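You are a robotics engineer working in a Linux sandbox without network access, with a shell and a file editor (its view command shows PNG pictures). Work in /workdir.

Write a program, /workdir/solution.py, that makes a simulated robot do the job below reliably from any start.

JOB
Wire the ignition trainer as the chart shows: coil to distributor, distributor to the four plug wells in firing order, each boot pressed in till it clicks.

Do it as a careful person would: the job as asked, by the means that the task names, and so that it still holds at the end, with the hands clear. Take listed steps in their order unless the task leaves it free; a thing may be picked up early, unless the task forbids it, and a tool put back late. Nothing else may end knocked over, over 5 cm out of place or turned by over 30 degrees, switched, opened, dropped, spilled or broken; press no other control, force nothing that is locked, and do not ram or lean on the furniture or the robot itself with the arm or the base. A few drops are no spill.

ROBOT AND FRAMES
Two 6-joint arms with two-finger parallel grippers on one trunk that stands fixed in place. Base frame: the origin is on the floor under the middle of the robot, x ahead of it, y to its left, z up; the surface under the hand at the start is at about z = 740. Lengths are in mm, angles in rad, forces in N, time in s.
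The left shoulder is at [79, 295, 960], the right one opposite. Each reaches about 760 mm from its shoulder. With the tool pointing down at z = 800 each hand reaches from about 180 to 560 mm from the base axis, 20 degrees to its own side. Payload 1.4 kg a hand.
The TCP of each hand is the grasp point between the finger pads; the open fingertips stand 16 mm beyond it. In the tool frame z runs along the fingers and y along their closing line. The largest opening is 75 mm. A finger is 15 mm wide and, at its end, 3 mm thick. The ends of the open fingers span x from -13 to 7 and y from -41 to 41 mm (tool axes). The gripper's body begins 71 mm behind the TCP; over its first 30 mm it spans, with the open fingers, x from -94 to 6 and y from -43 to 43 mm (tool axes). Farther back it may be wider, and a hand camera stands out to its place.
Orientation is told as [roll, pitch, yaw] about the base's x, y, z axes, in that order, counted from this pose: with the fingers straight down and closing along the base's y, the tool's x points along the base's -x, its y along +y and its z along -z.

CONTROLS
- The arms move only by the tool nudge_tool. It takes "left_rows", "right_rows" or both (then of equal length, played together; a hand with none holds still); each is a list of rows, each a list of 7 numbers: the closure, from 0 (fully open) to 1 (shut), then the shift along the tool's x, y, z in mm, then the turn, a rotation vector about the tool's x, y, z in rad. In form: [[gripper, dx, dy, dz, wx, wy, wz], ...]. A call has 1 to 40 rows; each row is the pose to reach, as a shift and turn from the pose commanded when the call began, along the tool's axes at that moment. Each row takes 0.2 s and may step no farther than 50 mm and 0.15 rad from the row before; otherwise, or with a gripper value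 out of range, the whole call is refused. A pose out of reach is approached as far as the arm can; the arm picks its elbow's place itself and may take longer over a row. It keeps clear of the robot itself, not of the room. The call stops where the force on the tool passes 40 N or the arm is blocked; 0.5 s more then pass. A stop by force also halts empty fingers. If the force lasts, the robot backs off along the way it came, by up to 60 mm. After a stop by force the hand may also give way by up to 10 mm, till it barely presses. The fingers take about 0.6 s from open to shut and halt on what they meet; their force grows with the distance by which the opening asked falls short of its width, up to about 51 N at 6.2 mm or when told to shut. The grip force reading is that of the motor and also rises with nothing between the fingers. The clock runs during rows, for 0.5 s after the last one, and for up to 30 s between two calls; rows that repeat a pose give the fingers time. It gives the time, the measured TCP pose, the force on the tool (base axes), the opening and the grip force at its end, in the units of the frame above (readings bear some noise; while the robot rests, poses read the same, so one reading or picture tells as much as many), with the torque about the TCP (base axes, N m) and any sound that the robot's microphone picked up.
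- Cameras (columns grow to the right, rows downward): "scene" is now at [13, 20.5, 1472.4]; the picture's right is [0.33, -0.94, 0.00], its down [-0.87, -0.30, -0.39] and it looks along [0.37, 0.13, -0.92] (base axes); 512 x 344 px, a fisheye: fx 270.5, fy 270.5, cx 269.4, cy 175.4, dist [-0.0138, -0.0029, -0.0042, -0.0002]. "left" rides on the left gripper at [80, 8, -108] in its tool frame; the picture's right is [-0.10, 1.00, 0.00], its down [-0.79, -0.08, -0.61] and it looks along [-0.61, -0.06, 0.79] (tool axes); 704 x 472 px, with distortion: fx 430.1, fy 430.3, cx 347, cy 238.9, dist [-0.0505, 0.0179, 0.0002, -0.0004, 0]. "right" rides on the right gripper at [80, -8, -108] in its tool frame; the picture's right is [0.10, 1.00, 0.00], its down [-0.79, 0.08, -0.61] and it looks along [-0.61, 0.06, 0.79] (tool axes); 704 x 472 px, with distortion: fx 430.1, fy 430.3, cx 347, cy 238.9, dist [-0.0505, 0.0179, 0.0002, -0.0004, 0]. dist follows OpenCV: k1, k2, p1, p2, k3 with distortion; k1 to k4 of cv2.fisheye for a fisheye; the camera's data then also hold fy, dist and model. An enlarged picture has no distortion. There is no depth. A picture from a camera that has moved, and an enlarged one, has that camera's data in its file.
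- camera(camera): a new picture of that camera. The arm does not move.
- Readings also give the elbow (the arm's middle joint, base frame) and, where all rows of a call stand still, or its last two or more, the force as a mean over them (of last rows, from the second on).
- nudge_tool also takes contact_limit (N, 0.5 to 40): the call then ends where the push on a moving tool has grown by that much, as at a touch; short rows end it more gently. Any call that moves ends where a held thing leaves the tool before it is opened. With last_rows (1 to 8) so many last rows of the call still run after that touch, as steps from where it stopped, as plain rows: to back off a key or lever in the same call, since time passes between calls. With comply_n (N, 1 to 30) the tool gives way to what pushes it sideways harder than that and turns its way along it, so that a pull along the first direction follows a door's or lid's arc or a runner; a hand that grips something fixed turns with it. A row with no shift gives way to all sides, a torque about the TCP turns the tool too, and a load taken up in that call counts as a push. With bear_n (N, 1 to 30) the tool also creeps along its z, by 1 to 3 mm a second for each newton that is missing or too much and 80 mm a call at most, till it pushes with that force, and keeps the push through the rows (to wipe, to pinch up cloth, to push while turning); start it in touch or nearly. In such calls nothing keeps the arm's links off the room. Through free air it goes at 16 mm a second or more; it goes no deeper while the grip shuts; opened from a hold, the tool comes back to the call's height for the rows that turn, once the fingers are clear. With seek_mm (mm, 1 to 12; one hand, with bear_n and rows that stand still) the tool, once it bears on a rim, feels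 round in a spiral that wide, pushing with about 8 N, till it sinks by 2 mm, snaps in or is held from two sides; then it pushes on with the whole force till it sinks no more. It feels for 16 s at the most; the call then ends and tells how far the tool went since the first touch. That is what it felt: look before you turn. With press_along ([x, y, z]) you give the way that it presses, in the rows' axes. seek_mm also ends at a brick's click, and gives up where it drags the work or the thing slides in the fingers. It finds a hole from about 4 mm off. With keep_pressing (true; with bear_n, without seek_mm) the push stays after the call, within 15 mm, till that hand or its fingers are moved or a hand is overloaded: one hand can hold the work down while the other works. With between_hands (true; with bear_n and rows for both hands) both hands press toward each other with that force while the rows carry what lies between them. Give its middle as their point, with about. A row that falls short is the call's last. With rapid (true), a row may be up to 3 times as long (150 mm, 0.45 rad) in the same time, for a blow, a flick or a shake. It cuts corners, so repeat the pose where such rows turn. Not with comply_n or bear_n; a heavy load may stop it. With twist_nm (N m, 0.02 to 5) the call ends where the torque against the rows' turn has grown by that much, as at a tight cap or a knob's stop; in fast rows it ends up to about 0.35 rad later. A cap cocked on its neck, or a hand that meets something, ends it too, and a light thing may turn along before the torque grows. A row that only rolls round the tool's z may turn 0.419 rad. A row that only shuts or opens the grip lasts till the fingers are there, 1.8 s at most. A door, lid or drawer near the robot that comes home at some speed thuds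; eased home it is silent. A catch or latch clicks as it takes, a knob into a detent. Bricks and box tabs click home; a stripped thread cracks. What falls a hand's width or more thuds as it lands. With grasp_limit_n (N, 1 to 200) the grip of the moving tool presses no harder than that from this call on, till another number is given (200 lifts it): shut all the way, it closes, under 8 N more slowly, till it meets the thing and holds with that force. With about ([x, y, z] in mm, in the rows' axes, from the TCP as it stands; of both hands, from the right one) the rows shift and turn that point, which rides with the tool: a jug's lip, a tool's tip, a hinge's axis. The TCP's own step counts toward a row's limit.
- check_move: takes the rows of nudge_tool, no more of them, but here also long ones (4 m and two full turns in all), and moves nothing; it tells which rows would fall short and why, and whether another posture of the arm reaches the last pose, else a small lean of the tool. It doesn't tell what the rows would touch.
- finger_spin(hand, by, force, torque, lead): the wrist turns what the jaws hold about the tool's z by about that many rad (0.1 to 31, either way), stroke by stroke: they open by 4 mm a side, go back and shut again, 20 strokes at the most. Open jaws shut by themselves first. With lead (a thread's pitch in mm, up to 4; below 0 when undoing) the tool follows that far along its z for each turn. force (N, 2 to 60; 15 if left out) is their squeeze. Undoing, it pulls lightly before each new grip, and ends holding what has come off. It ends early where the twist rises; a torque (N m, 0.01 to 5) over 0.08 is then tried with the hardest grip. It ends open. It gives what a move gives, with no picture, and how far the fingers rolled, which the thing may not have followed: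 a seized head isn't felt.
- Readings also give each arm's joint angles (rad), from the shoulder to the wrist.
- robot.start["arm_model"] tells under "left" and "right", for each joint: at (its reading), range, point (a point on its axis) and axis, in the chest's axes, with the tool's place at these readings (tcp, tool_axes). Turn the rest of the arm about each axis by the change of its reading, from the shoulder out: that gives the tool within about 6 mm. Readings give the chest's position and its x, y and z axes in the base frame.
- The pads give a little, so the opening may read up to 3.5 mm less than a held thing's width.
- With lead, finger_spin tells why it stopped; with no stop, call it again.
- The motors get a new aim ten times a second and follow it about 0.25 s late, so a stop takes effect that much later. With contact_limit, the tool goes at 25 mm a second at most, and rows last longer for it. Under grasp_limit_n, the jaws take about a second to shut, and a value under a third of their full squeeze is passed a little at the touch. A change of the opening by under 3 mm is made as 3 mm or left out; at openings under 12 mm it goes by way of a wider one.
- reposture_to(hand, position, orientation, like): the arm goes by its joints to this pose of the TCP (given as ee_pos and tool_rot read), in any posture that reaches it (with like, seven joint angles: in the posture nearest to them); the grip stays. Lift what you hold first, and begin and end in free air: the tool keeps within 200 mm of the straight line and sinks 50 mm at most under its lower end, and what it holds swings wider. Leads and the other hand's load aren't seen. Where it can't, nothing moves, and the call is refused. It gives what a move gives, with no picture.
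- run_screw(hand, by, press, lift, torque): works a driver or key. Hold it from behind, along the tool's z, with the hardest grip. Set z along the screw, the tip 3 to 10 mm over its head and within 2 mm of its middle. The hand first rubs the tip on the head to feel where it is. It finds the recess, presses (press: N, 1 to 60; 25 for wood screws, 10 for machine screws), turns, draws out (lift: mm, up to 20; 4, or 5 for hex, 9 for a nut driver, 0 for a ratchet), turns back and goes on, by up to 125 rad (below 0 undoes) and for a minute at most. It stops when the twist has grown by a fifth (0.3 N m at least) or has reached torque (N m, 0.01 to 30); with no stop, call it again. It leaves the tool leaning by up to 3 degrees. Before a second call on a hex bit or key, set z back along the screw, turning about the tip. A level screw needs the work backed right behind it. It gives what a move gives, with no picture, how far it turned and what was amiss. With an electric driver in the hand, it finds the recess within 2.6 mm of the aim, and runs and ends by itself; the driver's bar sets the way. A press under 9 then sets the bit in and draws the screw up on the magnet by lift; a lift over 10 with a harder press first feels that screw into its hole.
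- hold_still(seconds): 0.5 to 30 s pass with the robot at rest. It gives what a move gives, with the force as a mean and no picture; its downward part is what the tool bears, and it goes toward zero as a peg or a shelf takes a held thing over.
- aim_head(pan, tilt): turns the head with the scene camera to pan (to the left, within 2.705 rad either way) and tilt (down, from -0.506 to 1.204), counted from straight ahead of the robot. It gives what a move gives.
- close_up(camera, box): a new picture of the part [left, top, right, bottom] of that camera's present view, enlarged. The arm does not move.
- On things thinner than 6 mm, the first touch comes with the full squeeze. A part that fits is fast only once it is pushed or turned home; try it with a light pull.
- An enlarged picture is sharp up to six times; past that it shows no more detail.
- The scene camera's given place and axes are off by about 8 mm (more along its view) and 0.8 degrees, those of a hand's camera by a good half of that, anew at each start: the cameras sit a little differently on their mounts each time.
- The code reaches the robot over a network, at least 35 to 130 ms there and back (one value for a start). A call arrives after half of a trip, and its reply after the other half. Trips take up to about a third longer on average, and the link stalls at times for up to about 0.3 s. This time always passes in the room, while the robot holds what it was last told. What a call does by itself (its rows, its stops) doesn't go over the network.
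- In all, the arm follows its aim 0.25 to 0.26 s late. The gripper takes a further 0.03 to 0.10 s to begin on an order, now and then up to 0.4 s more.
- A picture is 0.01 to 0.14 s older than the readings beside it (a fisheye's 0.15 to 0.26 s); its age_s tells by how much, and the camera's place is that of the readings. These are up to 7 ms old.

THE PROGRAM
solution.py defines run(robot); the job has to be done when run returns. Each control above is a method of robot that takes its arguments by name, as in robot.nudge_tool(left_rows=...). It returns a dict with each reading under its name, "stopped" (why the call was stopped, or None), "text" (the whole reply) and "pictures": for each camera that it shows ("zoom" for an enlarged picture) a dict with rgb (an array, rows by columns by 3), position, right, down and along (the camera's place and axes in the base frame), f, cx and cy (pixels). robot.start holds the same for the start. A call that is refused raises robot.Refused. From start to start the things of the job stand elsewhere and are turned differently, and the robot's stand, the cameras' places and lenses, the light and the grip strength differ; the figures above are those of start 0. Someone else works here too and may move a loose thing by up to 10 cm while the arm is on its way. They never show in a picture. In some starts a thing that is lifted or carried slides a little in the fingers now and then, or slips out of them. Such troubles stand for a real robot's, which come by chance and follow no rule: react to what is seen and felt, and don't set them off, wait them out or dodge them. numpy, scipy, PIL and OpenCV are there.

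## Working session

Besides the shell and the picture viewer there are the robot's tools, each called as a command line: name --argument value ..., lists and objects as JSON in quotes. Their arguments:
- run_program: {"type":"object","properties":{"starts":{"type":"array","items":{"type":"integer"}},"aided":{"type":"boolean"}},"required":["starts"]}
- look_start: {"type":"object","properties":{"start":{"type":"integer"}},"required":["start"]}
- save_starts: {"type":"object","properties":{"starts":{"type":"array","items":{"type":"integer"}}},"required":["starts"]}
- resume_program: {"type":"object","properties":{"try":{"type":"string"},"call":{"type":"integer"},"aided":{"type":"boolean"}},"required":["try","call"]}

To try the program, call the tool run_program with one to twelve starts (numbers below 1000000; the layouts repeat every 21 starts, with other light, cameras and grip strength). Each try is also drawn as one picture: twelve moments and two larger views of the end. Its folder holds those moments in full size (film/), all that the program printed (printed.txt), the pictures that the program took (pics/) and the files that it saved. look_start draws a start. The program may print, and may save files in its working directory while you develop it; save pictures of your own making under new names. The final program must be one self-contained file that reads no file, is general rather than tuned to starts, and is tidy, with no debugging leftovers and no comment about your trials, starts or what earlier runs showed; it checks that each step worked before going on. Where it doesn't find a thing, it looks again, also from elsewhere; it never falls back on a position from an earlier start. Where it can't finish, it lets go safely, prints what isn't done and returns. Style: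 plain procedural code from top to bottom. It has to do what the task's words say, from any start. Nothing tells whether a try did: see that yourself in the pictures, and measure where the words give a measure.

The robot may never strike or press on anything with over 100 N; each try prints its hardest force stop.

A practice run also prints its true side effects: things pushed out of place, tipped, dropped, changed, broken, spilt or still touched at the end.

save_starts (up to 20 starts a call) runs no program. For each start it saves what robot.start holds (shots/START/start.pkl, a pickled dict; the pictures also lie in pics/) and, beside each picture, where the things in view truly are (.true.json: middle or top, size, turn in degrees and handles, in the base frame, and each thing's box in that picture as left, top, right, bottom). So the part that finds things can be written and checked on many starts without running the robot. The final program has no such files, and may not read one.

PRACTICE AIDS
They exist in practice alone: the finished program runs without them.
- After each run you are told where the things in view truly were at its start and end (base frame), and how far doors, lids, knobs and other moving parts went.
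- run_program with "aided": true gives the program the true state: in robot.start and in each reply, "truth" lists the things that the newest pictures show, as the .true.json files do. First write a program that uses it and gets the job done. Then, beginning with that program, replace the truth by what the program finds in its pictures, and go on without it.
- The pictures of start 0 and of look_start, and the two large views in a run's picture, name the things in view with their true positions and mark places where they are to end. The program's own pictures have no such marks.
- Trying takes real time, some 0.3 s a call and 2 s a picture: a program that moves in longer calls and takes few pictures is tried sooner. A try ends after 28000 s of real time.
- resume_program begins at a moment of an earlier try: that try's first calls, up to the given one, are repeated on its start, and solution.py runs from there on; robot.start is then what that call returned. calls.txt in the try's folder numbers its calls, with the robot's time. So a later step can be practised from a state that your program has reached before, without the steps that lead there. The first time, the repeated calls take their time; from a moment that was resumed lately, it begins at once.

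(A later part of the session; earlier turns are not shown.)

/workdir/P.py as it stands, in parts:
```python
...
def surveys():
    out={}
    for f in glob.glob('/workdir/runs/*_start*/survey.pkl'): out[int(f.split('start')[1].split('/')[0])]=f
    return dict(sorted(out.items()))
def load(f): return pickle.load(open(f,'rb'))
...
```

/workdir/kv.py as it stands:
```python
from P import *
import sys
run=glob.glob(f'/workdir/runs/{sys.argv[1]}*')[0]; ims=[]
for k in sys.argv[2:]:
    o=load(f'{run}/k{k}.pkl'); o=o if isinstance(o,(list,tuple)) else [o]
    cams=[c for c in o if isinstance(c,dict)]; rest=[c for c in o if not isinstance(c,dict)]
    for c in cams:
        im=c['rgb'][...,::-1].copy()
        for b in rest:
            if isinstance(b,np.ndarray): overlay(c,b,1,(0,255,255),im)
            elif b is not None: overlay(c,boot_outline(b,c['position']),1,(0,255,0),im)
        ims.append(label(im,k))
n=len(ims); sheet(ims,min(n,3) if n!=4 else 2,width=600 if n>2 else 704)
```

View /workdir/runs/039_start8/film.png

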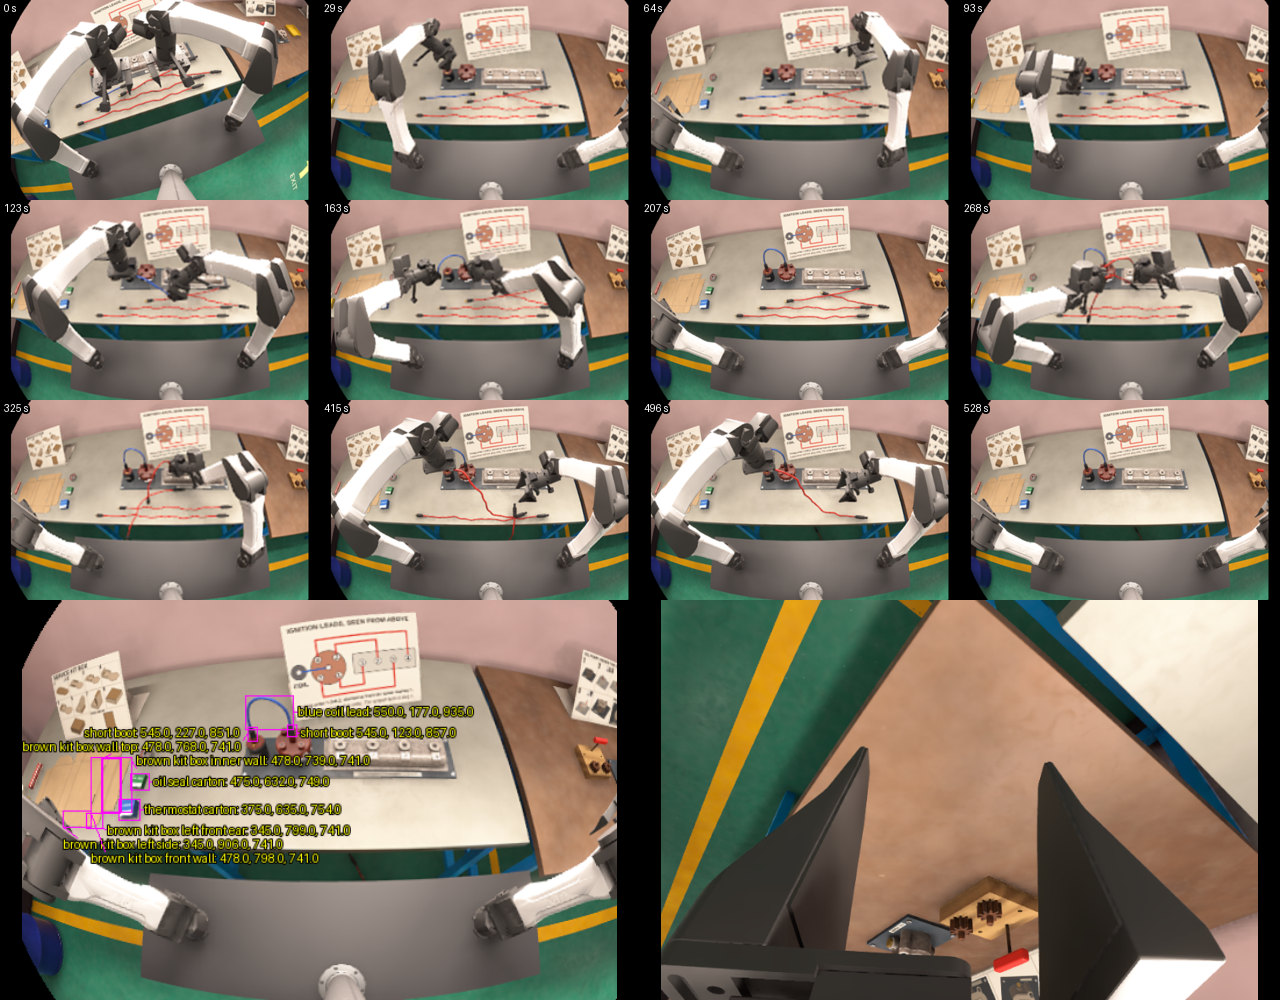

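```bash
cd /workdir; python kv.py 039_start8 42 51 35 55; grep "option" runs/039_start8/log.txt | cut -c1-150 | sed -n 5,40p
```

```text
  35 option left short [438.66  55.81 749.01] -1.57 10.6 0.98 0.73 0.28 
  35 option right short [438.66  55.81 749.01] 1.57 12.61 0.98 0.73 0.28 
 119 option right long [ 347.51 -449.49  748.95] 1.07 2.93 0.97 0.74 0.23 
 119 option right long [ 347.51 -449.49  748.95] 1.57 9.67 0.97 0.74 0.23 
 119 option right long [ 347.51 -449.49  748.95] -1.57 9.67 0.97 0.74 0.23 
 119 option left short [446.28 -63.96 749.02] 1.57 15.62 0.96 0.56 0.7 
 119 option right short [446.28 -63.96 749.02] -1.57 16.02 0.96 0.56 0.7 
 205 option left long [ 383.3  -227.05  748.98] 1.17 19.95 0.28 0.72 0.18 
 205 option left long [ 383.3  -227.05  748.98] -1.1 17.59 0.28 0.72 0.18 
 205 option right long [ 383.3  -227.05  748.98] 1.17 8.81 0.28 0.72 0.18 
 205 option right long [ 383.3  -227.05  748.98] 1.57 14.43 0.28 0.72 0.18 
 205 option left long [472.38 -96.36 748.99] -1.57 26.67 0.29 0.53 1.0 
 205 option right long [472.38 -96.36 748.99] 1.57 24.7 0.29 0.53 1.0 
 205 option left short [355.75 265.49 749.01] 1.07 4.82 0.59 0.74 0.2 
 205 option left short [355.75 265.49 749.01] 1.57 11.55 0.59 0.74 0.2 
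 205 option left short [355.75 265.49 749.01] -1.57 11.55 0.59 0.74 0.2 
 205 option right short [355.75 265.49 749.01] -1.1 15.27 0.59 0.74 0.2 
 205 option left short [303.7  116.27 748.98] 1.17 5.85 0.4 0.8 0.07 
 205 option left short [303.7  116.27 748.98] 1.57 12.03 0.4 0.8 0.07 
 205 option right short [303.7  116.27 748.98] 1.07 15.48 0.4 0.8 0.07 
 205 option right short [303.7  116.27 748.98] 1.57 16.53 0.4 0.8 0.07 
 205 option right short [303.7  116.27 748.98] -1.57 13.99 0.4 0.8 0.07 
 236 option left long [ 302.66 -313.9   749.01] -1.1 25.38 0.06 0.67 0.32 
 236 option right long [ 302.66 -313.9   749.01] 1.07 14.96 0.06 0.67 0.32 
 236 option right long [ 302.66 -313.9   749.01] 1.57 21.7 0.06 0.67 0.32 
 236 option right long [ 302.66 -313.9   749.01] -1.57 21.7 0.06 0.67 0.32 
 236 option left short [312.34 392.12 749.  ] 1.07 13.85 0.07 0.75 0.25 
 236 option left short [312.34 392.12 749.  ] 1.57 20.58 0.07 0.75 0.25 
 236 option left short [312.34 392.12 749.  ] -1.57 20.58 0.07 0.75 0.25 
 236 option left long [ 309.06 -185.65  748.99] -1.3 25.4 0.22 0.48 1.2 
 236 option right long [ 309.06 -185.65  748.99] 1.57 23.18 0.22 0.48 1.2 
 236 option right long [ 309.06 -185.65  748.99] -1.57 23.18 0.22 0.48 1.2 
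 236 option left short [438.78 215.09 749.06] -1.3 16.76 0.24 0.79 0.0 
```

View /workdir/v/m.png

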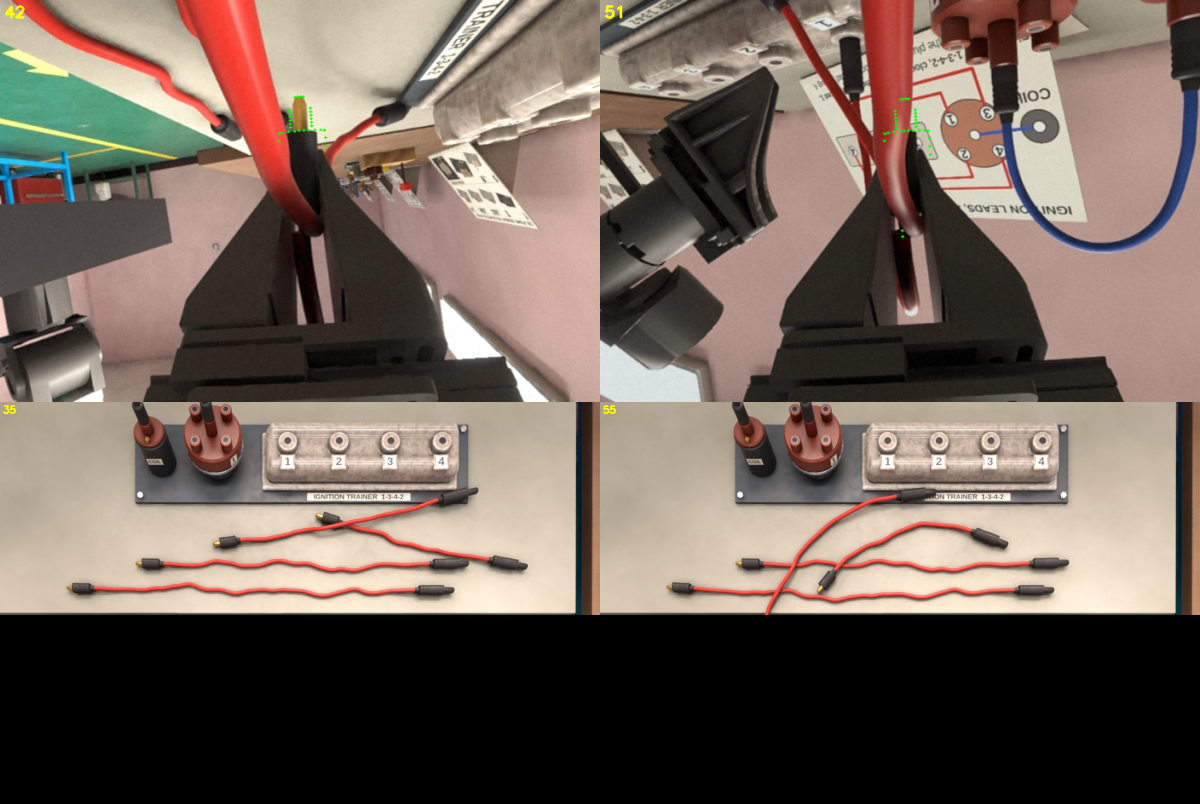

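```bash
cd /workdir; python - <<'E'
from P import *
import json
for k in range(20):
    T=json.load(open(glob.glob(f'shots/{k}/pics/*scene*.true.json')[0]))
    T=T.get('things',T) if isinstance(T,dict) else T
    print(k,' '.join(f"{t['name'].split()[0][:8]}:{np.round(t['middle']).astype(int).tolist()}".replace(' ','') for t in T if 'lead' in t['name']))
print(surveys())
s=load(surveys()[0]); print(type(s), s.keys() if isinstance(s,dict) else [type(x) for x in s])
E
grep -v "trainer\|hanging\|spot\|opening\|held [lr][a-z]* 0.[789]\|final\|option\|view\|aim\| low \| hover \|mount\|CHECK\|back T" runs/039_start1/log.txt | cut -c1-150 | sed -n '48,135p'
```

```text
 214 [k64]
 219 STEP lead 3 [] 358.1 
 226 survey ['l0.8:31.0', 'l0.7:21.0', 'l0.8:41.0', 's0.8:21.0', 's0.9:31.0', 's0.7:41.0'] [k65]
 229 lying left 0.98 [-5.11  0.84 -3.33] [-0.01  1.    0.03] [0.01 1.   0.  ] [k66]
 232 at grip [ 0.11 -0.08 -5.6 ] [ 0.   -0.    0.01] 
 234 STEP lead 3 ['left'] 391.9 
 235 hoist 0.75 [ 359.46  158.45 1287.17] [0.27 0.96 0.  ] [ 0.95  0.15 -0.26] 0.37 
 238 held left 0.63 [27.81 -0.47 29.93] 62.34 -0.0 0.49 10.1 [k67]
 238 grip left 15.35 1.4 
 256 at grip [ 0.42  1.74 -0.18] [-0. -0.  0.] 
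 259 grip right 2.92 2.2 
 259 STEP lead 3 ['left', 'right'] 439.6 
 262 grip right 2.95 2.18 
 266   well 3 above [-1.83  1.49 24.15] tilt [-0.7  0.2] wind [-1  0 -6 -8  3  4] droop [ 0  0 -4 -6  1  2] 451 
 278   well 3 down [ 0.54  2.02 -1.28] tilt [-5.   0.1] wind [-3  9 -1 -5 11  4] droop [-1 -1 -3 -5  3  2] 463 
 279   ! nudge_tool None ['heard: snap'] 
 279   well 3 F20 [  3.08   1.11 -20.98] tilt [ 0.3 -0.3] wind [ -8 -12   4   5  -1   4] droop [-1 -1 -3 -5  3  2] 468 
 280 [k84]
 285 STEP lead 3 ['left'] 475.9 
 288 grip left 10.15 3.33 
 292 held left 0.69 [29.32  0.49 25.71] 59.76 -0.01 0.37 10.1 [k86]
 292   tower 3 above [-1.73  1.16 25.31] tilt [ 0.4 -0.7] wind [  3   0  -7  -8 -10   8] droop [  2   1  -5 -12  -9   8] 483 
 295 held left 0.65 [27.49 -0.03 31.12] 63.72 -0.0 -0.02 16.4 [k88]
 300 held left 0.56 [27.69  0.1  30.42] 63.22 -0.0 -0.02 16.8 
 304   tower 3 down [ 0.78 -0.55 -0.68] tilt [-0.1 -0.5] wind [  2  12  -7   3 -10   4] droop [  2   0  -7  -4 -10   7] 496 
 305   tower 3 F20 [ 2.66  0.28 -9.41] tilt [0.7 0.3] wind [ 0  4 -6  5 -9  6] droop [  2   0  -7  -4 -10   7] 502 
 306   ! nudge_tool None ['heard: snap'] 
 306   tower 3 F27 [  2.62   1.25 -13.06] tilt [0.  0.5] wind [ -3  -7   0  -1 -20   9] droop [  2   0  -7  -4 -10   7] 508 
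 307 [k92]
 312 STEP lead 4 [] 516.0 
 319 survey ['l0.7:21.0', 'l0.8:41.0', 's0.8:21.0', 's0.8:41.0'] [k93]
 322 lying right 0.92 [ 1.35  7.   -0.55] [-0.03 -1.    0.  ] [-0.02 -1.   -0.  ] [k94]
 324 at grip [ 0.4  -0.44 -1.98] [-0. -0.  0.] 
 326 STEP lead 4 ['right'] 548.5 
 327 hoist 0.84 [ 361.6  -153.94 1379.26] [ 0.27 -0.96  0.  ] [ 0.96 -0.27 -0.03] 0.28 
 331 held right 0.62 [35.3   0.84 31.62] 61.27 0.01 0.44 10.5 [k95]
 331 grip right 12.27 1.26 
 350 at grip [ 1.58 -1.49  0.43] [ 0. -0. -0.] 
 353 grip left -0.46 1.06 
 353 STEP lead 4 ['left', 'right'] 602.6 
 356 grip right 8.93 2.46 
 360   well 4 above [ 0.8   0.74 26.06] tilt [-0.   0.2] wind [ 0  1 -4 -5  0  2] droop [-1  0 -3 -4  0  3] 615 
 379   well 4 down [ 0.8  -0.52 -2.12] tilt [-1.3  0.5] wind [ 0  6 -6  8  1  3] droop [-1  0 -4 -5  1  3] 637 
 380   well 4 F20 [  6.71   0.93 -11.05] tilt [ 2. -0.] wind [ 0  9 -4 18 17  1] droop [-1  0 -4 -5  1  3] 643 
 381   ! nudge_tool None ['heard: snap'] 
 381   well 4 F27 [  6.29  -0.1  -21.86] tilt [ 0.8 -0.2] wind [ -5 -25   9  21   1   3] droop [-1  0 -4 -5  1  3] 649 
 382 [k113]
 387 STEP lead 4 ['left'] 657.2 
 390 grip left -2.47 1.93 
 395   tower 4 above [-1.06  0.21 17.17] tilt [ 0.5 -1. ] wind [ 11  -6 -16 -32 -18   6] droop [  8  -4 -17 -29 -16   6] 666 
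 413   tower 4 down [4.1  3.88 6.42] tilt [0.3 0.6] wind [ 12  28   1  42 -22  20] droop [  9  25  -9  33 -23  14] 688 
 415   tower 4 down [2.99 2.65 6.56] tilt [-0.1  0.2] wind [ 12  19   5  49 -22  22] droop [  9  22  -5  46 -22  15] 690 
 417   tower 4 down [-0.09  0.67  5.79] tilt [-0.8 -0.4] wind [ 12  18   5  52 -20  22] droop [  9  20  -5  49 -22  15] 692 
 419   tower 4 down [1.13 1.48 5.42] tilt [-0.4 -0.3] wind [ 13  28   6  53 -19  23] droop [  9  25  -4  51 -21  16] 694 
 421   tower 4 down [0.07 1.07 2.24] tilt [-0.7 -0.6] wind [ 15  28   6  52 -18  24] droop [  9  26  -4  51 -21  17] 696 
 423   tower 4 down [1.39 1.56 1.93] tilt [-0.3 -0.4] wind [ 15  33   9  54 -19  25] droop [  9  30  -1  52 -21  18] 698 
 425   tower 4 down [0.7  1.44 1.64] tilt [-0.5 -0.5] wind [ 16  29   7  62 -20  26] droop [  9  30  -2  58 -21  19] 699 
 427   tower 4 down [0.58 1.27 1.65] tilt [-0.5 -0.6] wind [ 17  28   9  61 -20  28] droop [  9  30  -2  60 -21  21] 701 
 429   tower 4 down [0.66 0.58 1.81] tilt [-0.5 -0.8] wind [ 17  28  10  61 -20  29] droop [ 10  30   0  60 -20  22] 702 
 431   tower 4 down [1.61 1.8  0.9 ] tilt [-0.4 -0.5] wind [ 17  36  10  68 -21  30] droop [ 10  33   0  64 -20  23] 704 
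 433   tower 4 down [0.77 0.86 0.87] tilt [-0.6 -0.8] wind [ 17  32  10  69 -22  29] droop [ 10  33   1  67 -20  23] 706 
 435   tower 4 down [1.25 1.68 0.4 ] tilt [-0.5 -0.7] wind [ 17  42  12  69 -21  30] droop [ 10  33   1  67 -20  23] 708 
 437   tower 4 down [0.08 0.8  0.02] tilt [-0.9 -1. ] wind [ 17  33  13  66 -23  31] droop [ 10  33   1  67 -20  23] 710 
 439   tower 4 down [ 1.67  1.95 -0.57] tilt [-0.6 -0.8] wind [ 17  41  13  72 -23  29] droop [ 10  33   1  67 -20  23] 711 
 462   tower 4 down [ 3.26 -1.46  5.92] tilt [1.9 0.7] wind [ 12  -2 -22 -51 -15   4] droop [ 13  -5 -11 -61 -25  12] 743 
 464   tower 4 down [ 3.12 -1.09  5.82] tilt [1.7 0.8] wind [ 11 -13 -23 -39  -8   3] droop [ 13 -10 -12 -41 -11  11] 745 
 466   tower 4 down [ 1.58 -0.5   5.67] tilt [1.1 0.8] wind [  8 -12 -23 -32 -11   1] droop [ 13 -11 -12 -35 -11   9] 747 
 468   tower 4 down [1.48 0.4  5.53] tilt [0.8 0.9] wind [  9  -3 -18 -41  -4   6] droop [ 13  -6 -11 -35  -7  10] 749 
 470   tower 4 down [1.51 0.74 4.97] tilt [0.8 0.9] wind [  9   0 -18 -29  -2   7] droop [ 13  -3 -11 -32  -4  10] 751 
 472   tower 4 down [2.07 0.8  4.35] tilt [0.9 0.9] wind [  8   4 -19 -23  -2   4] droop [ 13   1 -11 -26  -3  10] 752 
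 474   tower 4 down [1.51 1.46 4.14] tilt [0.6 0.9] wind [  8  -3 -17 -16  -5   6] droop [ 13  -1 -11 -19  -4  10] 754 
 476   tower 4 down [0.83 0.7  4.43] tilt [0.4 0.7] wind [  8  -1 -15 -17  -3   7] droop [ 13  -1 -11 -18  -4  10] 756 
 478   tower 4 down [2.26 1.22 3.13] tilt [0.6 0.6] wind [  8   1 -11 -11   0   4] droop [ 13   0 -11 -14  -4  10] 758 
 480   tower 4 down [1.5  0.69 3.19] tilt [0.2 0.4] wind [ 7 -3 -9 -8 -3  4] droop [ 13  -1 -11 -11  -4  10] 760 
 482   tower 4 down [0.56 0.91 3.35] tilt [-0.1  0.5] wind [ 7 -1 -8 -7 -4  6] droop [ 13  -1 -11  -9  -4  10] 761 
 484   tower 4 down [1.67 1.87 1.78] tilt [0.1 0.6] wind [ 7  3 -9  2 -3  4] droop [ 13   0 -11  -2  -4  10] 763 
 486   tower 4 down [1.02 1.12 2.14] tilt [-0.1  0.4] wind [ 6  0 -9  6 -6  4] droop [ 13   0 -11   3  -4  10] 765 
 488   tower 4 down [-0.08  0.34  2.42] tilt [-0.3  0.2] wind [ 6  2 -9  4 -5  4] droop [ 13   1 -11   3  -4  10] 766 
 511   tower 4 down [5.06 2.69 2.65] tilt [1.7 1.7] wind [  7 -19 -30 -81 -19   6] droop [ 10 -20 -18 -92 -29  11] 798 
 513   tower 4 down [0.69 0.75 3.28] tilt [0.6 1. ] wind [  7 -26 -30 -73 -21   5] droop [ 10 -23 -19 -76 -24  11] 800 
 515   tower 4 down [-0.62  0.76  3.47] tilt [0.1 0.9] wind [  7 -23 -29 -72 -23   6] droop [ 10 -23 -19 -74 -24  11] 802 
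 517   tower 4 down [1.24 1.52 2.88] tilt [0.6 1.1] wind [  7 -17 -29 -63 -20   6] droop [ 10 -20 -19 -66 -24  11] 804 
 519   tower 4 down [-0.8   0.69  3.41] tilt [-0.   0.8] wind [  8 -19 -27 -68 -23   9] droop [ 10 -20 -19 -67 -24  11] 806 
 521   tower 4 down [0.68 1.09 2.92] tilt [0.4 1. ] wind [  7 -12 -26 -61 -21   9] droop [ 10 -16 -19 -64 -24  11] 808 
 523   tower 4 down [-0.66  0.63  3.21] tilt [-0.   0.7] wind [  7 -16 -28 -55 -24   5] droop [ 10 -16 -19 -59 -24  11] 810 
 525   tower 4 down [0.9  1.54 2.58] tilt [0.2 0.9] wind [  7 -11 -25 -53 -21   6] droop [ 10 -14 -19 -56 -24  11] 811 
 527   tower 4 down [-0.79  0.6   2.92] tilt [-0.1  0.6] wind [  6 -13 -25 -52 -25   4] droop [ 10 -13 -19 -54 -24  11] 813 
 529   tower 4 down [1.   1.66 2.25] tilt [0.3 0.9] wind [  6  -8 -25 -43 -21   5] droop [ 10 -11 -19 -47 -24  11] 815 Traceback (most recent call last):
  File "<stdin>", line 6, in <module>
  File "<stdin>", line 6, in <genexpr>
KeyError: 'middle'
```

```bash
cd /workdir; grep -v "trainer\|hanging\|spot\|opening\|held [lr][a-z]* 0.[789]\|final\|option\|view\|aim\| low \| hover \|mount\|CHECK\|back T\| down " runs/039_start1/log.txt | cut -c1-150 | awk '$1>530'; grep -c " down " runs/039_start1/log.txt; for s in 0 3; do echo $s; grep "tower [42]\|!\|TROU\|well [24] F" runs/039_start$s/log.txt | cut -c1-130 | grep -v "low\|hover\|snap"; done; head -c 700 shots/2/pics/*scene*.true.json; ls runs/012_start8; cat survey_tail.py | head -30
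```

```text
 609   ! nudge_tool None ['heard: snap'] 
 609   tower 4 F20 [ -0.02  -0.85 -12.04] tilt [-0.5 -0.6] wind [  4   0 -14 -43 -21  -6] droop [  7  -5 -20 -25 -10   5] 902 
 610 [k191]
 621 STEP lead 2 [] 911.0 
 628 survey ['l0.8:21.0', 's0.8:21.0'] [k195]
 631 lying right 0.81 [ 9.87  9.03 -3.57] [-0.01 -1.    0.01] [-0.06 -1.   -0.  ] [k196]
 634 at grip [ 0.72 -1.38 -3.28] [ 0. -0.  0.] 
 636 STEP lead 2 ['right'] 946.3 
 637 hoist 0.37 [ 333.95 -195.9  1153.64] [ 0.07 -1.    0.  ] [ 0.7  -0.15 -0.7 ] 0.26 
 640 grip right 6.19 5.61 
 652 at grip [3.59 0.88 1.46] [-0.    0.01 -0.01] 
 653 STEP lead 2 ['left', 'right'] 981.9 
 656 held right 0.68 [37.4   0.38 32.29] 61.39 0.01 0.37 10.5 [k202]
 656 grip right 11.89 3.61 
 660   well 2 above [-2.33  3.29 26.54] tilt [ 0.8 -0.3] wind [ 1  2 -5 -7 -3  2] droop [ 0  0 -2 -8 -3  3] 993 
 671   well 2 F20 [ 5.27 -0.3  -2.63] tilt [2.2 0.2] wind [ 6 33 -4  4 21 -5] droop [ 0  0  0 -3 -2  2] 1009 
 672   ! nudge_tool stopped in row 21 (right hand): the arm was blocked; the commanded pose is now the measured one ['stopped in row 21 (right hand): 
 673   well 2 F27 [ 8.   -2.26 -1.57] tilt [ 3.4 -0.6] wind [  2   2   9 -12   0   1] droop [ 0  0  0 -3 -2  2] 1014 
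 674 pulled 4 [-3.15 -0.96  0.86] 
 690   well 2 F20 [ 6.82 -1.13 -2.1 ] tilt [ 2.4 -0.3] wind [  3  26  -7 -14   7  -5] droop [  0  -5  -4 -29  -7   1] 1039 
 691   ! nudge_tool stopped in row 22 (right hand): the arm was blocked; the commanded pose is now the measured one ['stopped in row 22 (right hand): 
 692   well 2 F27 [ 9.21 -3.26 -0.79] tilt [ 3.8 -0.8] wind [ 3  0  5 -7  0  1] droop [  0  -5  -4 -29  -7   1] 1045 
 693 pulled 4 [ 9.6   6.8  23.76] 
 702   well 2 F20 [ 5.25 -1.01 -2.27] tilt [ 2.2 -0. ] wind [ 6 31 -7  4 16 -5] droop [ 0 -3 -2 -5 -4  1] 1062 
 703   ! nudge_tool stopped in row 21 (right hand): the arm was blocked; the commanded pose is now the measured one ['stopped in row 21 (right hand): 
 704   well 2 F27 [ 6.27 -3.01 -1.56] tilt [ 3.  -0.4] wind [ 1  2  5 -9 -3  0] droop [ 0 -3 -2 -5 -4  1] 1068 
 705 pulled 4 [ 5.91  4.79 19.66] 
 714   well 2 F20 [ 5.9  -0.11 -2.34] tilt [ 2.3 -0. ] wind [ 2 31 -9 10 13 -8] droop [-1 -2 -3 -4 -3  1] 1084 
 715   ! nudge_tool stopped in row 21 (right hand): the arm was blocked; the commanded pose is now the measured one ['stopped in row 21 (right hand): 
 716   well 2 F27 [ 7.57 -1.16 -1.07] tilt [ 3.4 -0.7] wind [ 1  2  7 -9 -1  1] droop [-1 -2 -3 -4 -3  1] 1090 
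 717 pulled 4 [-1.91 -1.63  1.65] 
 733   well 2 F20 [ 6.18 -0.52 -2.18] tilt [2.5 0.1] wind [  4  26  -9   3  14 -11] droop [ -1  -6  -2 -16  -3   1] 1116 
 734   ! nudge_tool stopped in row 22 (right hand): the arm was blocked; the commanded pose is now the measured one ['stopped in row 22 (right hand): 
 735   well 2 F27 [ 7.4  -1.16 -1.44] tilt [ 3.4 -0.5] wind [ 1  2  6 -8 -1  0] droop [ -1  -6  -2 -16  -3   1] 1121 
 736 pulled 4 [ 8.    5.02 24.1 ] 
 742   well 2 F20 [ 6.4  -0.73 -2.19] tilt [ 2.3 -0.2] wind [ 3 28 -6  7 11 -7] droop [ 0 -4 -3 -5 -3  0] 1134 
 743   ! nudge_tool stopped in row 22 (right hand): the arm was blocked; the commanded pose is now the measured one ['stopped in row 22 (right hand): 
 744   well 2 F27 [ 7.07 -2.05 -1.46] tilt [ 3.1 -0.6] wind [  1   2  10 -15   1   1] droop [ 0 -4 -3 -5 -3  0] 1139 
 745 pulled 4 [ 6.13  3.45 16.19] 
 746 TROUBLE a boot does not go into well 2 [k220]
 746 STEP lead 2 ['left', 'right'] 1141.6 
 751 grip right 8.62 4.66 
 755   well 2 above [ 0.04  0.27 23.67] tilt [-0.2  0.1] wind [ 0 -4 -4 -2 -3 -1] droop [ 0 -2 -4 -3 -2  1] 1152 
 764   well 2 F20 [ 4.66  0.58 -3.25] tilt [2.1 0.2] wind [  4  32 -10   7  17  -7] droop [-1 -1 -4 -1 -5  1] 1165 
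 765   ! nudge_tool stopped in row 22 (right hand): the arm was blocked; the commanded pose is now the measured one ['stopped in row 22 (right hand): 
 766   well 2 F27 [ 6.62 -0.44 -2.04] tilt [ 3.  -0.4] wind [  0   3   8 -11   0   0] droop [-1 -1 -4 -1 -5  1] 1171 
 767 pulled 4 [-1.44 -1.6   2.8 ] 
 782   well 2 F20 [ 7.07 -2.02 -2.95] tilt [ 2.9 -0.5] wind [  3  25 -13   1   9  -6] droop [ -1  -1  -4 -33  -6   1] 1195 
 783   ! nudge_tool stopped in row 22 (right hand): the arm was blocked; the commanded pose is now the measured one ['stopped in row 22 (right hand): 
 784   well 2 F27 [ 8.8  -2.74 -2.22] tilt [ 3.7 -0.9] wind [ 0  3  4 -7 -2  0] droop [ -1  -1  -4 -33  -6   1] 1200 
 785 pulled 4 [10.25  5.21 22.57] 
 801   well 2 F20 [ 4.81  0.18 -2.99] tilt [2.2 0.2] wind [  5  32 -11   0  23  -7] droop [-1 -1 -5 -9 -1  1] 1227 
 802   ! nudge_tool stopped in row 22 (right hand): the arm was blocked; the commanded pose is now the measured one ['stopped in row 22 (right hand): 
 803   well 2 F27 [ 7.01 -0.13 -2.04] tilt [ 3.3 -0.3] wind [ 0  3  4 -5  1  0] droop [-1 -1 -5 -9 -1  1] 1233 
 804 pulled 4 [ 5.77  2.05 16.1 ] 
 814   well 2 F20 [ 5.03 -0.75 -3.4 ] tilt [2.  0.2] wind [ 6 30 -5 -1 21 -6] droop [ 0 -1 -4 -4 -1  2] 1251 
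 815   ! nudge_tool stopped in row 22 (right hand): the arm was blocked; the commanded pose is now the measured one ['stopped in row 22 (right hand): 
 816   well 2 F27 [ 7.38 -1.21 -2.13] tilt [ 3.2 -0.4] wind [ 2  3  4 -5  0  0] droop [ 0 -1 -4 -4 -1  2] 1257 
 817 pulled 4 [-1.22 -1.35  3.25] 
 829   well 2 F20 [ 5.29 -1.45 -3.17] tilt [2.  0.1] wind [  6  27  -7 -11  16  -6] droop [ -1  -4  -7 -16  -3   1] 1277 
 830   ! nudge_tool stopped in row 23 (right hand): the arm was blocked; the commanded pose is now the measured one ['stopped in row 23 (right hand): 
 831   well 2 F27 [ 7.79 -2.22 -2.51] tilt [ 3.3 -0.5] wind [0 0 2 0 0 0] droop [ -1  -4  -7 -16  -3   1] 1283 
 832 pulled 4 [ 9.32  4.98 22.17] 
 839   well 2 F20 [ 6.18 -0.51 -3.12] tilt [2.2 0.3] wind [  4  27  -5   3  18 -10] droop [-1 -2 -4 -7 -2  2] 1298 
 840   well 2 F27 [ 7.8  -0.46 -2.93] tilt [2.4 0.1] wind [ 2 23  0  4 18 -8] droop [-1 -2 -4 -7 -2  2] 1304 
 841 pulled 4 [-1.19 -0.68  3.26] 
 842 TROUBLE a boot does not go into well 2 [k239]
 842 STEP lead 2 ['left', 'right'] 1306.7 
 845   ! nudge_tool stopped in row 7 (right hand): the force on the tool passed its limit at 40 N (the readings are from after the stop); the commande
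 848 TROUBLE the arms were stopped while carrying a lead [k240]
 848 STEP lead 2 ['left', 'right'] 1313.7 
 849   ! nudge_tool stopped in row 7 (right hand): the force on the tool passed its limit at 40 N (the readings are from after the stop); the commande
 852 TROUBLE the arms were stopped while carrying a lead [k241]
 852 STEP lead 2 ['left', 'right'] 1317.1 
 853   ! nudge_tool stopped in row 8 (right hand): the force on the tool passed its limit at 40 N (the readings are from after the stop); the commande
 856 TROUBLE the arms were stopped while carrying a lead [k242]
 857   ! nudge_tool None ['heard: pop'] 
 865 END 1351.8 [k243]
85
0
 411   well 4 F20 [  2.21  -0.43 -20.43] tilt [-0.1 -0.3] wind [ -5  -9   4 -15  -4   4] droop [ -1  -2  -5 -13   1   1] 678 
 425   tower 4 above [-2.9  -0.85 17.27] tilt [-0.6 -0.9] wind [  1   0 -17 -29 -24  -8] droop [  0   0 -16 -26 -21  -5] 694 
 439   tower 4 down [-0.16 -0.05 -1.85] tilt [-1.3 -0.9] wind [ 5 13 -3 12 -5  1] droop [ 2  2 -9 14 -9 -4] 711 
 440   tower 4 F20 [ -0.27   0.62 -13.  ] tilt [-0.4 -0.2] wind [ 3  3  0 -6 -9 -1] droop [ 2  2 -9 14 -9 -4] 716 
 499   well 2 F20 [  2.32  -0.91 -20.47] tilt [ 0.1 -0.4] wind [ -3  -4   4  -3 -11   4] droop [-1  4 -3 -7 -6  1] 818 
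 530   tower 2 above [-3.66  1.45 14.79] tilt [-0.8 -0.1] wind [  0  -6 -11 -38   0  -3] droop [  0  -3 -11 -35   2  -3] 866 
 549   tower 2 down [ 1.25 -0.27 -0.45] tilt [-0.5  0.2] wind [ 1 12 -4 -4 -2 -3] droop [  1   5  -9 -11  -2  -3] 888 
 551   tower 2 down [ 0.89 -0.21 -0.54] tilt [-0.7  0.3] wind [ 1  3 -2 -7 -4 -4] droop [  1   5  -9 -11  -2  -3] 890 
 553   tower 2 down [ 1.19 -0.1  -0.56] tilt [-0.6  0.3] wind [ 1 13 -2 -5 -4 -4] droop [  1   5  -9 -11  -2  -3] 891 
 555   tower 2 down [ 1.16 -0.02 -0.52] tilt [-0.7  0.3] wind [ 1  3 -1 -5 -1 -4] droop [  1   5  -9 -11  -2  -3] 893 
 557   tower 2 down [ 0.94  0.01 -0.49] tilt [-0.7  0.3] wind [ 2  3 -1 -3 -1 -4] droop [  1   5  -9 -11  -2  -3] 894 
 559   tower 2 down [ 0.98  0.08 -0.52] tilt [-0.7  0.4] wind [ 2 13 -1 -2 -2 -5] droop [  1   5  -9 -11  -2  -3] 896 
 561   tower 2 down [ 2.11  0.06 -0.17] tilt [-0.3  0.3] wind [ 2 23 -4 -8 -2 -5] droop [  1   5  -9 -11  -2  -3] 898 
 563   tower 2 down [ 2.06  0.06 -0.1 ] tilt [-0.3  0.3] wind [ 0  2 -3  2 -2 -6] droop [ 1  4 -9 -1 -2 -3] 899 
 565   tower 2 down [ 1.62  0.   -0.1 ] tilt [-0.4  0.2] wind [ 0  0 -4 12 -2 -5] droop [ 1  4 -9 -1 -2 -3] 901 
 567   tower 2 down [ 0.5   0.24 -0.83] tilt [-0.8  0.3] wind [-1  2 -5  3 -2 -5] droop [ 1  4 -9 -1 -2 -3] 903 
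 568   tower 2 F20 [ -0.42   0.27 -12.68] tilt [-0.4 -0.1] wind [  0   6  -4 -16  -3  -1] droop [ 1  4 -9 -1 -2 -3] 908 
3
 338   ! nudge_tool stopped in row 5 (left hand): the force on the tool passed its limit at 40 N (the readings are from after the 
 390   well 4 F20 [  2.75  -1.17 -15.84] tilt [ 0.8 -0.6] wind [-8 -3  7 -1 -7 -6] droop [ -4  -9   9 -14   1  -6] 668 
 391   well 4 F27 [  2.42  -1.32 -19.8 ] tilt [ 0.2 -0.2] wind [ -5 -15  18 -14   0  -3] droop [ -4  -9   9 -14   1  -6] 675 
 404   tower 4 above [-5.56  1.33 21.4 ] tilt [-0.5 -0.2] wind [  4   1 -10 -12 -17   2] droop [  2   0  -7 -10 -14   1] 690 
 424   tower 4 down [-0.24 -0.04 -2.77] tilt [-0.9 -0.5] wind [ 1 10 -3  0 -4  2] droop [ 1  3 -1 -6 -9 -1] 715 
 425   tower 4 F20 [ -0.14   0.1  -12.74] tilt [0.2 0.3] wind [ 2  4 -4 -3 -5  6] droop [ 1  3 -1 -6 -9 -1] 720 
 489   well 2 F20 [  1.8   -1.22 -20.08] tilt [ 0.2 -0.5] wind [ -1 -14  15  -1  -4  -3] droop [ 1 -9 13 -9  0 -7] 834 
 519   tower 2 above [-3.17  1.56 16.49] tilt [-0.7  0.7] wind [  4 -12  16 -48   2 -10] droop [  5  -9  13 -45   4  -9] 883 
 534   tower 2 down [1.92 0.42 0.27] tilt [-0.3  0.3] wind [ 4  5 19 -3 -3 -9] droop [  5  -2  16 -15  -1  -8] 902 
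 536   tower 2 down [ 1.66 -0.09  0.25] tilt [-0.4  0.3] wind [  4  -6  19  -3  -1 -10] droop [  5  -2  16 -15  -1  -8] 903 
 538   tower 2 down [ 1.49 -0.09  0.17] tilt [-0.5  0.2] wind [  4  -5  20  -7  -1 -10] droop [  5  -2  16 -15  -1  -8] 905 
 540   tower 2 down [ 1.56 -0.09  0.21] tilt [-0.5  0.2] wind [  4  -5  20  -5  -1 -10] droop [  5  -2  16 -15  -1  -8] 907 
 542   tower 2 down [ 1.27 -0.06  0.02] tilt [-0.7  0.3] wind [ 5 -6 22 -9 -1 -9] droop [  5  -2  16 -15  -1  -8] 909 
 544   tower 2 down [ 0.89  0.01 -0.21] tilt [-0.9  0.3] wind [  5  -4  24 -12   0  -9] droop [  5  -2  16 -15  -1  -8] 910 
 546   tower 2 down [ 1.76 -0.19 -1.16] tilt [-0.7  0.3] wind [  4   2  26  -6  -2 -10] droop [  5  -2  16 -15  -1  -8] 912 
 547   tower 2 F20 [  0.4    0.11 -12.29] tilt [0.4 0.1] wind [ 6 -2 11 -4  5 -9] droop [  5  -2  16 -15  -1  -8] 918 
{"time_s": 0.0, "things": [{"name": "blue coil lead", "centre": [322.0, 165.0, 745.0], "corners": [[306.0, 284.0, 749.0], [337.0, 46.0, 749.0], [337.0, 46.0, 749.0], [306.0, 284.0, 749.0]], "top_z": 749.0, "box": [136, 175, 205, 218]}, {"name": "short boot", "centre": [302.0, 311.0, 749.0], "size": [18.0, 18.0, 43.0], "yaw": -172.0, "tilt": 90, "foot_top_z": [740.0, 758.0], "box": [123, 212, 137, 225]}, {"name": "short boot", "centre": [341.0, 19.0, 749.0], "size": [18.0, 18.0, 43.0], "yaw": 8.0, "tilt": 90, "foot_top_z": [740.0, 758.0], "box": [204, 166, 221, 177]}, {"name": "shortest red lead", "centre": [348.0, -313.0, 745.0], "corners": [[331.0, -174.0, 749.0], [365.0, -452.0, 749.0], [3calls.txt
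film
film.png
log.txt
pics
printed.txt
solution.py
survey.pkl

import pickle,sys
def find_trainer_roughly(cam):
    tones = np.log(cv2.GaussianBlur(cam["rgb"].astype(np.float32), (0, 0), 1.0) + 20)
    light, red = tones.mean(2), np.clip(-tones @ RED, 0, 0.4).astype(np.float32)
    near, far, right, left, top = PLATE
    ys = np.linspace(right + 15, left - 15, 16)
    plate = [(near + 7, y, top) for y in ys if not -330 < y < -180] + [(near + 25, y, top) for y in (60, 100, 140, -70)] + [(x, right + 8, top) for x in (-40, 0, 40)]
    around = [(near - 10, y, TABLE) for y in ys] + [(x, y, TABLE) for x in (-50, -20) for y in (left + 12, right - 12)] + [(-30, y, 795) for y in np.linspace(-100, -420, 8)]
    cap = [(x, y, 822) for x in (-35, -10, 10, 35) for y in (-12, 12)] + [(0, y, 822) for y in (-38, 38)] + [(0, 104 + y, 828) for y in (-18, 18)]
    grid = np.stack(np.meshgrid(np.arange(330, 680, 5.), np.arange(-150, 450, 5.), [0]), -1).reshape(-1, 1, 3)
    best = []
    for yaw in np.arange(-0.3, 0.31, 0.03):
        def mean(image, points):
            return sample(image, project(cam, grid + np.array(points) @ turn(yaw * UP).T)).mean(1)
        merit = mean(light, around) - mean(light, plate) + 2 * mean(red, cap)
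        best.append((merit.max(), yaw, grid[merit.argmax(), 0]))
    return max(best, key=lambda b: b[0])
def run(robot):
    sys.path.insert(0,'/workdir'); import dev
    sys.stdout=open('log.txt','w'); out={'start':robot.start}
    b=dev.Bot2(robot)
    for h,s in SIDE.items(): b.go(h,[250,s*480,1050],tool_axes(s*.5,0)); b.go(h,[90,s*580,1030],tool_axes(s*1.4,0))
    b.call('aim_head',pan=0,tilt=1.1)
    c=b.pic('scene'); m,yaw,o=find_trainer_roughly(c); print(m,yaw,o); out['scene']=c
    out['trainer']=[b.zoom('scene',project(c,o+[0,y,800]),45) for y in (30,-160,-350)]
    out['leads']=[b.zoom('scene',project(c,o+[-150,y,745]),62) for y in (190,-40,-270,-500)]
    for h,views in (('left',(([-25,0,800],-.3,.0,330),([0,20,830],.35,.45,240),([0,20,830],-.8,.55,230),([0,-150,800],-.7,.2,280))),('right',(([-25,-330,780],.2,.0,330),([0,-330,800],-.3,.4,250),([0,-200,800],.8,.5,230),([0,-50,820],.6,.3,280)))):
        s=SIDE[h]; b.go(h,[250,s*480,1050],tool_axes(s*.5,0)); out[h]=[]
        for T,az,tilt,dist in views:
```

```bash
cd /workdir; awk '$1>=656 && $1<=706' runs/039_start1/log.txt | cut -c1-140 | grep -v "aim\|!"
```

```text
 656 held right 0.68 [37.4   0.38 32.29] 61.39 0.01 0.37 10.5 [k202]
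 656 grip right 11.89 3.61 
 656 CHECKPOINT frontwell2 
 660 held right 0.9 [37.89  0.   30.52] 60.56 -0.0 0.03 16.0 [k203]
 660 trainer 0.55 [-2.86  3.1  -0.16] [k204]
 660   well 2 above [-2.33  3.29 26.54] tilt [ 0.8 -0.3] wind [ 1  2 -5 -7 -3  2] droop [ 0  0 -2 -8 -3  3] 993 
 663 held right 0.92 [37.89  0.07 30.46] 60.43 -0.0 0.01 16.8 [k205]
 663 trainer 0.44 [-1.98  2.49  0.24] [k206]
 663   well 2 hover [ 3.47  2.88 10.84] tilt [ 0.5 -0.2] wind [-1  2 -7  2 -5  3] droop [ 0  1 -5 -1 -3  3] 995 
 668 held right 0.91 [37.86  0.16 30.58] 60.58 -0.0 0.01 16.8 
 668 trainer 0.16 [0. 0. 0.] [k207]
 668   well 2 low [ 1.85 -0.96  6.15] tilt [-0.  -0.2] wind [ 0  0 -2 -3 -1  2] droop [ 0  0  0 -3 -2  2] 1001 
 670 trainer 0.17 [0. 0. 0.] [k208]
 670   well 2 down [ 0.27 -1.08 -1.32] tilt [-0.6  0. ] wind [ 1  9 -1  2  0  3] droop [ 0  0  0 -3 -2  2] 1003 
 671   well 2 F20 [ 5.27 -0.3  -2.63] tilt [2.2 0.2] wind [ 6 33 -4  4 21 -5] droop [ 0  0  0 -3 -2  2] 1009 
 673   well 2 F27 [ 8.   -2.26 -1.57] tilt [ 3.4 -0.6] wind [  2   2   9 -12   0   1] droop [ 0  0  0 -3 -2  2] 1014 
 674 pulled 4 [-3.15 -0.96  0.86] 
 682 held right 0.93 [37.93  0.31 30.44] 60.72 0.0 0.01 16.8 
 682 trainer 0.25 [0. 0. 0.] [k209]
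 682   well 2 low [0.58 0.23 4.18] tilt [-0.2  0.4] wind [ -1  -8  -7 -28  -8  -4] droop [  0  -5  -4 -25  -5   2] 1026 
 687 held right 0.95 [37.9   0.31 30.49] 60.7 0.0 0.01 16.8 
 687 trainer 0.25 [0. 0. 0.] [k210]
 687   well 2 low [ 1.56 -0.83  4.81] tilt [0.2 0.3] wind [  1 -10  -8 -29  -7  -4] droop [  0  -5  -4 -29  -7   1] 1032 
 689 trainer 0.21 [0. 0. 0.] [k211]
 689   well 2 down [ 1.84 -0.79 -1.01] tilt [0.1 0.3] wind [  1   1  -7 -15  -5  -1] droop [  0  -5  -4 -29  -7   1] 1034 
 690   well 2 F20 [ 6.82 -1.13 -2.1 ] tilt [ 2.4 -0.3] wind [  3  26  -7 -14   7  -5] droop [  0  -5  -4 -29  -7   1] 1039 
 692   well 2 F27 [ 9.21 -3.26 -0.79] tilt [ 3.8 -0.8] wind [ 3  0  5 -7  0  1] droop [  0  -5  -4 -29  -7   1] 1045 
 693 pulled 4 [ 9.6   6.8  23.76] 
 699 held right 0.92 [37.98  0.31 30.35] 60.93 0.0 0.01 16.8 
 699 trainer 0.2 [0. 0. 0.] [k212]
 699   well 2 low [ 1.4  -1.42  8.72] tilt [ 0.  -0.3] wind [ 0  0  0 -5 -4  1] droop [ 0 -3 -2 -5 -4  1] 1054 
 701 trainer 0.22 [0. 0. 0.] [k213]
 701   well 2 down [-1.33 -0.45 -1.67] tilt [-0.9  0.2] wind [ 1  6  0 -1 -1  1] droop [ 0 -3 -2 -5 -4  1] 1056 
 702   well 2 F20 [ 5.25 -1.01 -2.27] tilt [ 2.2 -0. ] wind [ 6 31 -7  4 16 -5] droop [ 0 -3 -2 -5 -4  1] 1062 
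 704   well 2 F27 [ 6.27 -3.01 -1.56] tilt [ 3.  -0.4] wind [ 1  2  5 -9 -3  0] droop [ 0 -3 -2 -5 -4  1] 1068 
 705 pulled 4 [ 5.91  4.79 19.66] 
```

```bash
cd /workdir; python kv.py 039_start1 203 206 207 208 213 220
```

```text
(no output)
```

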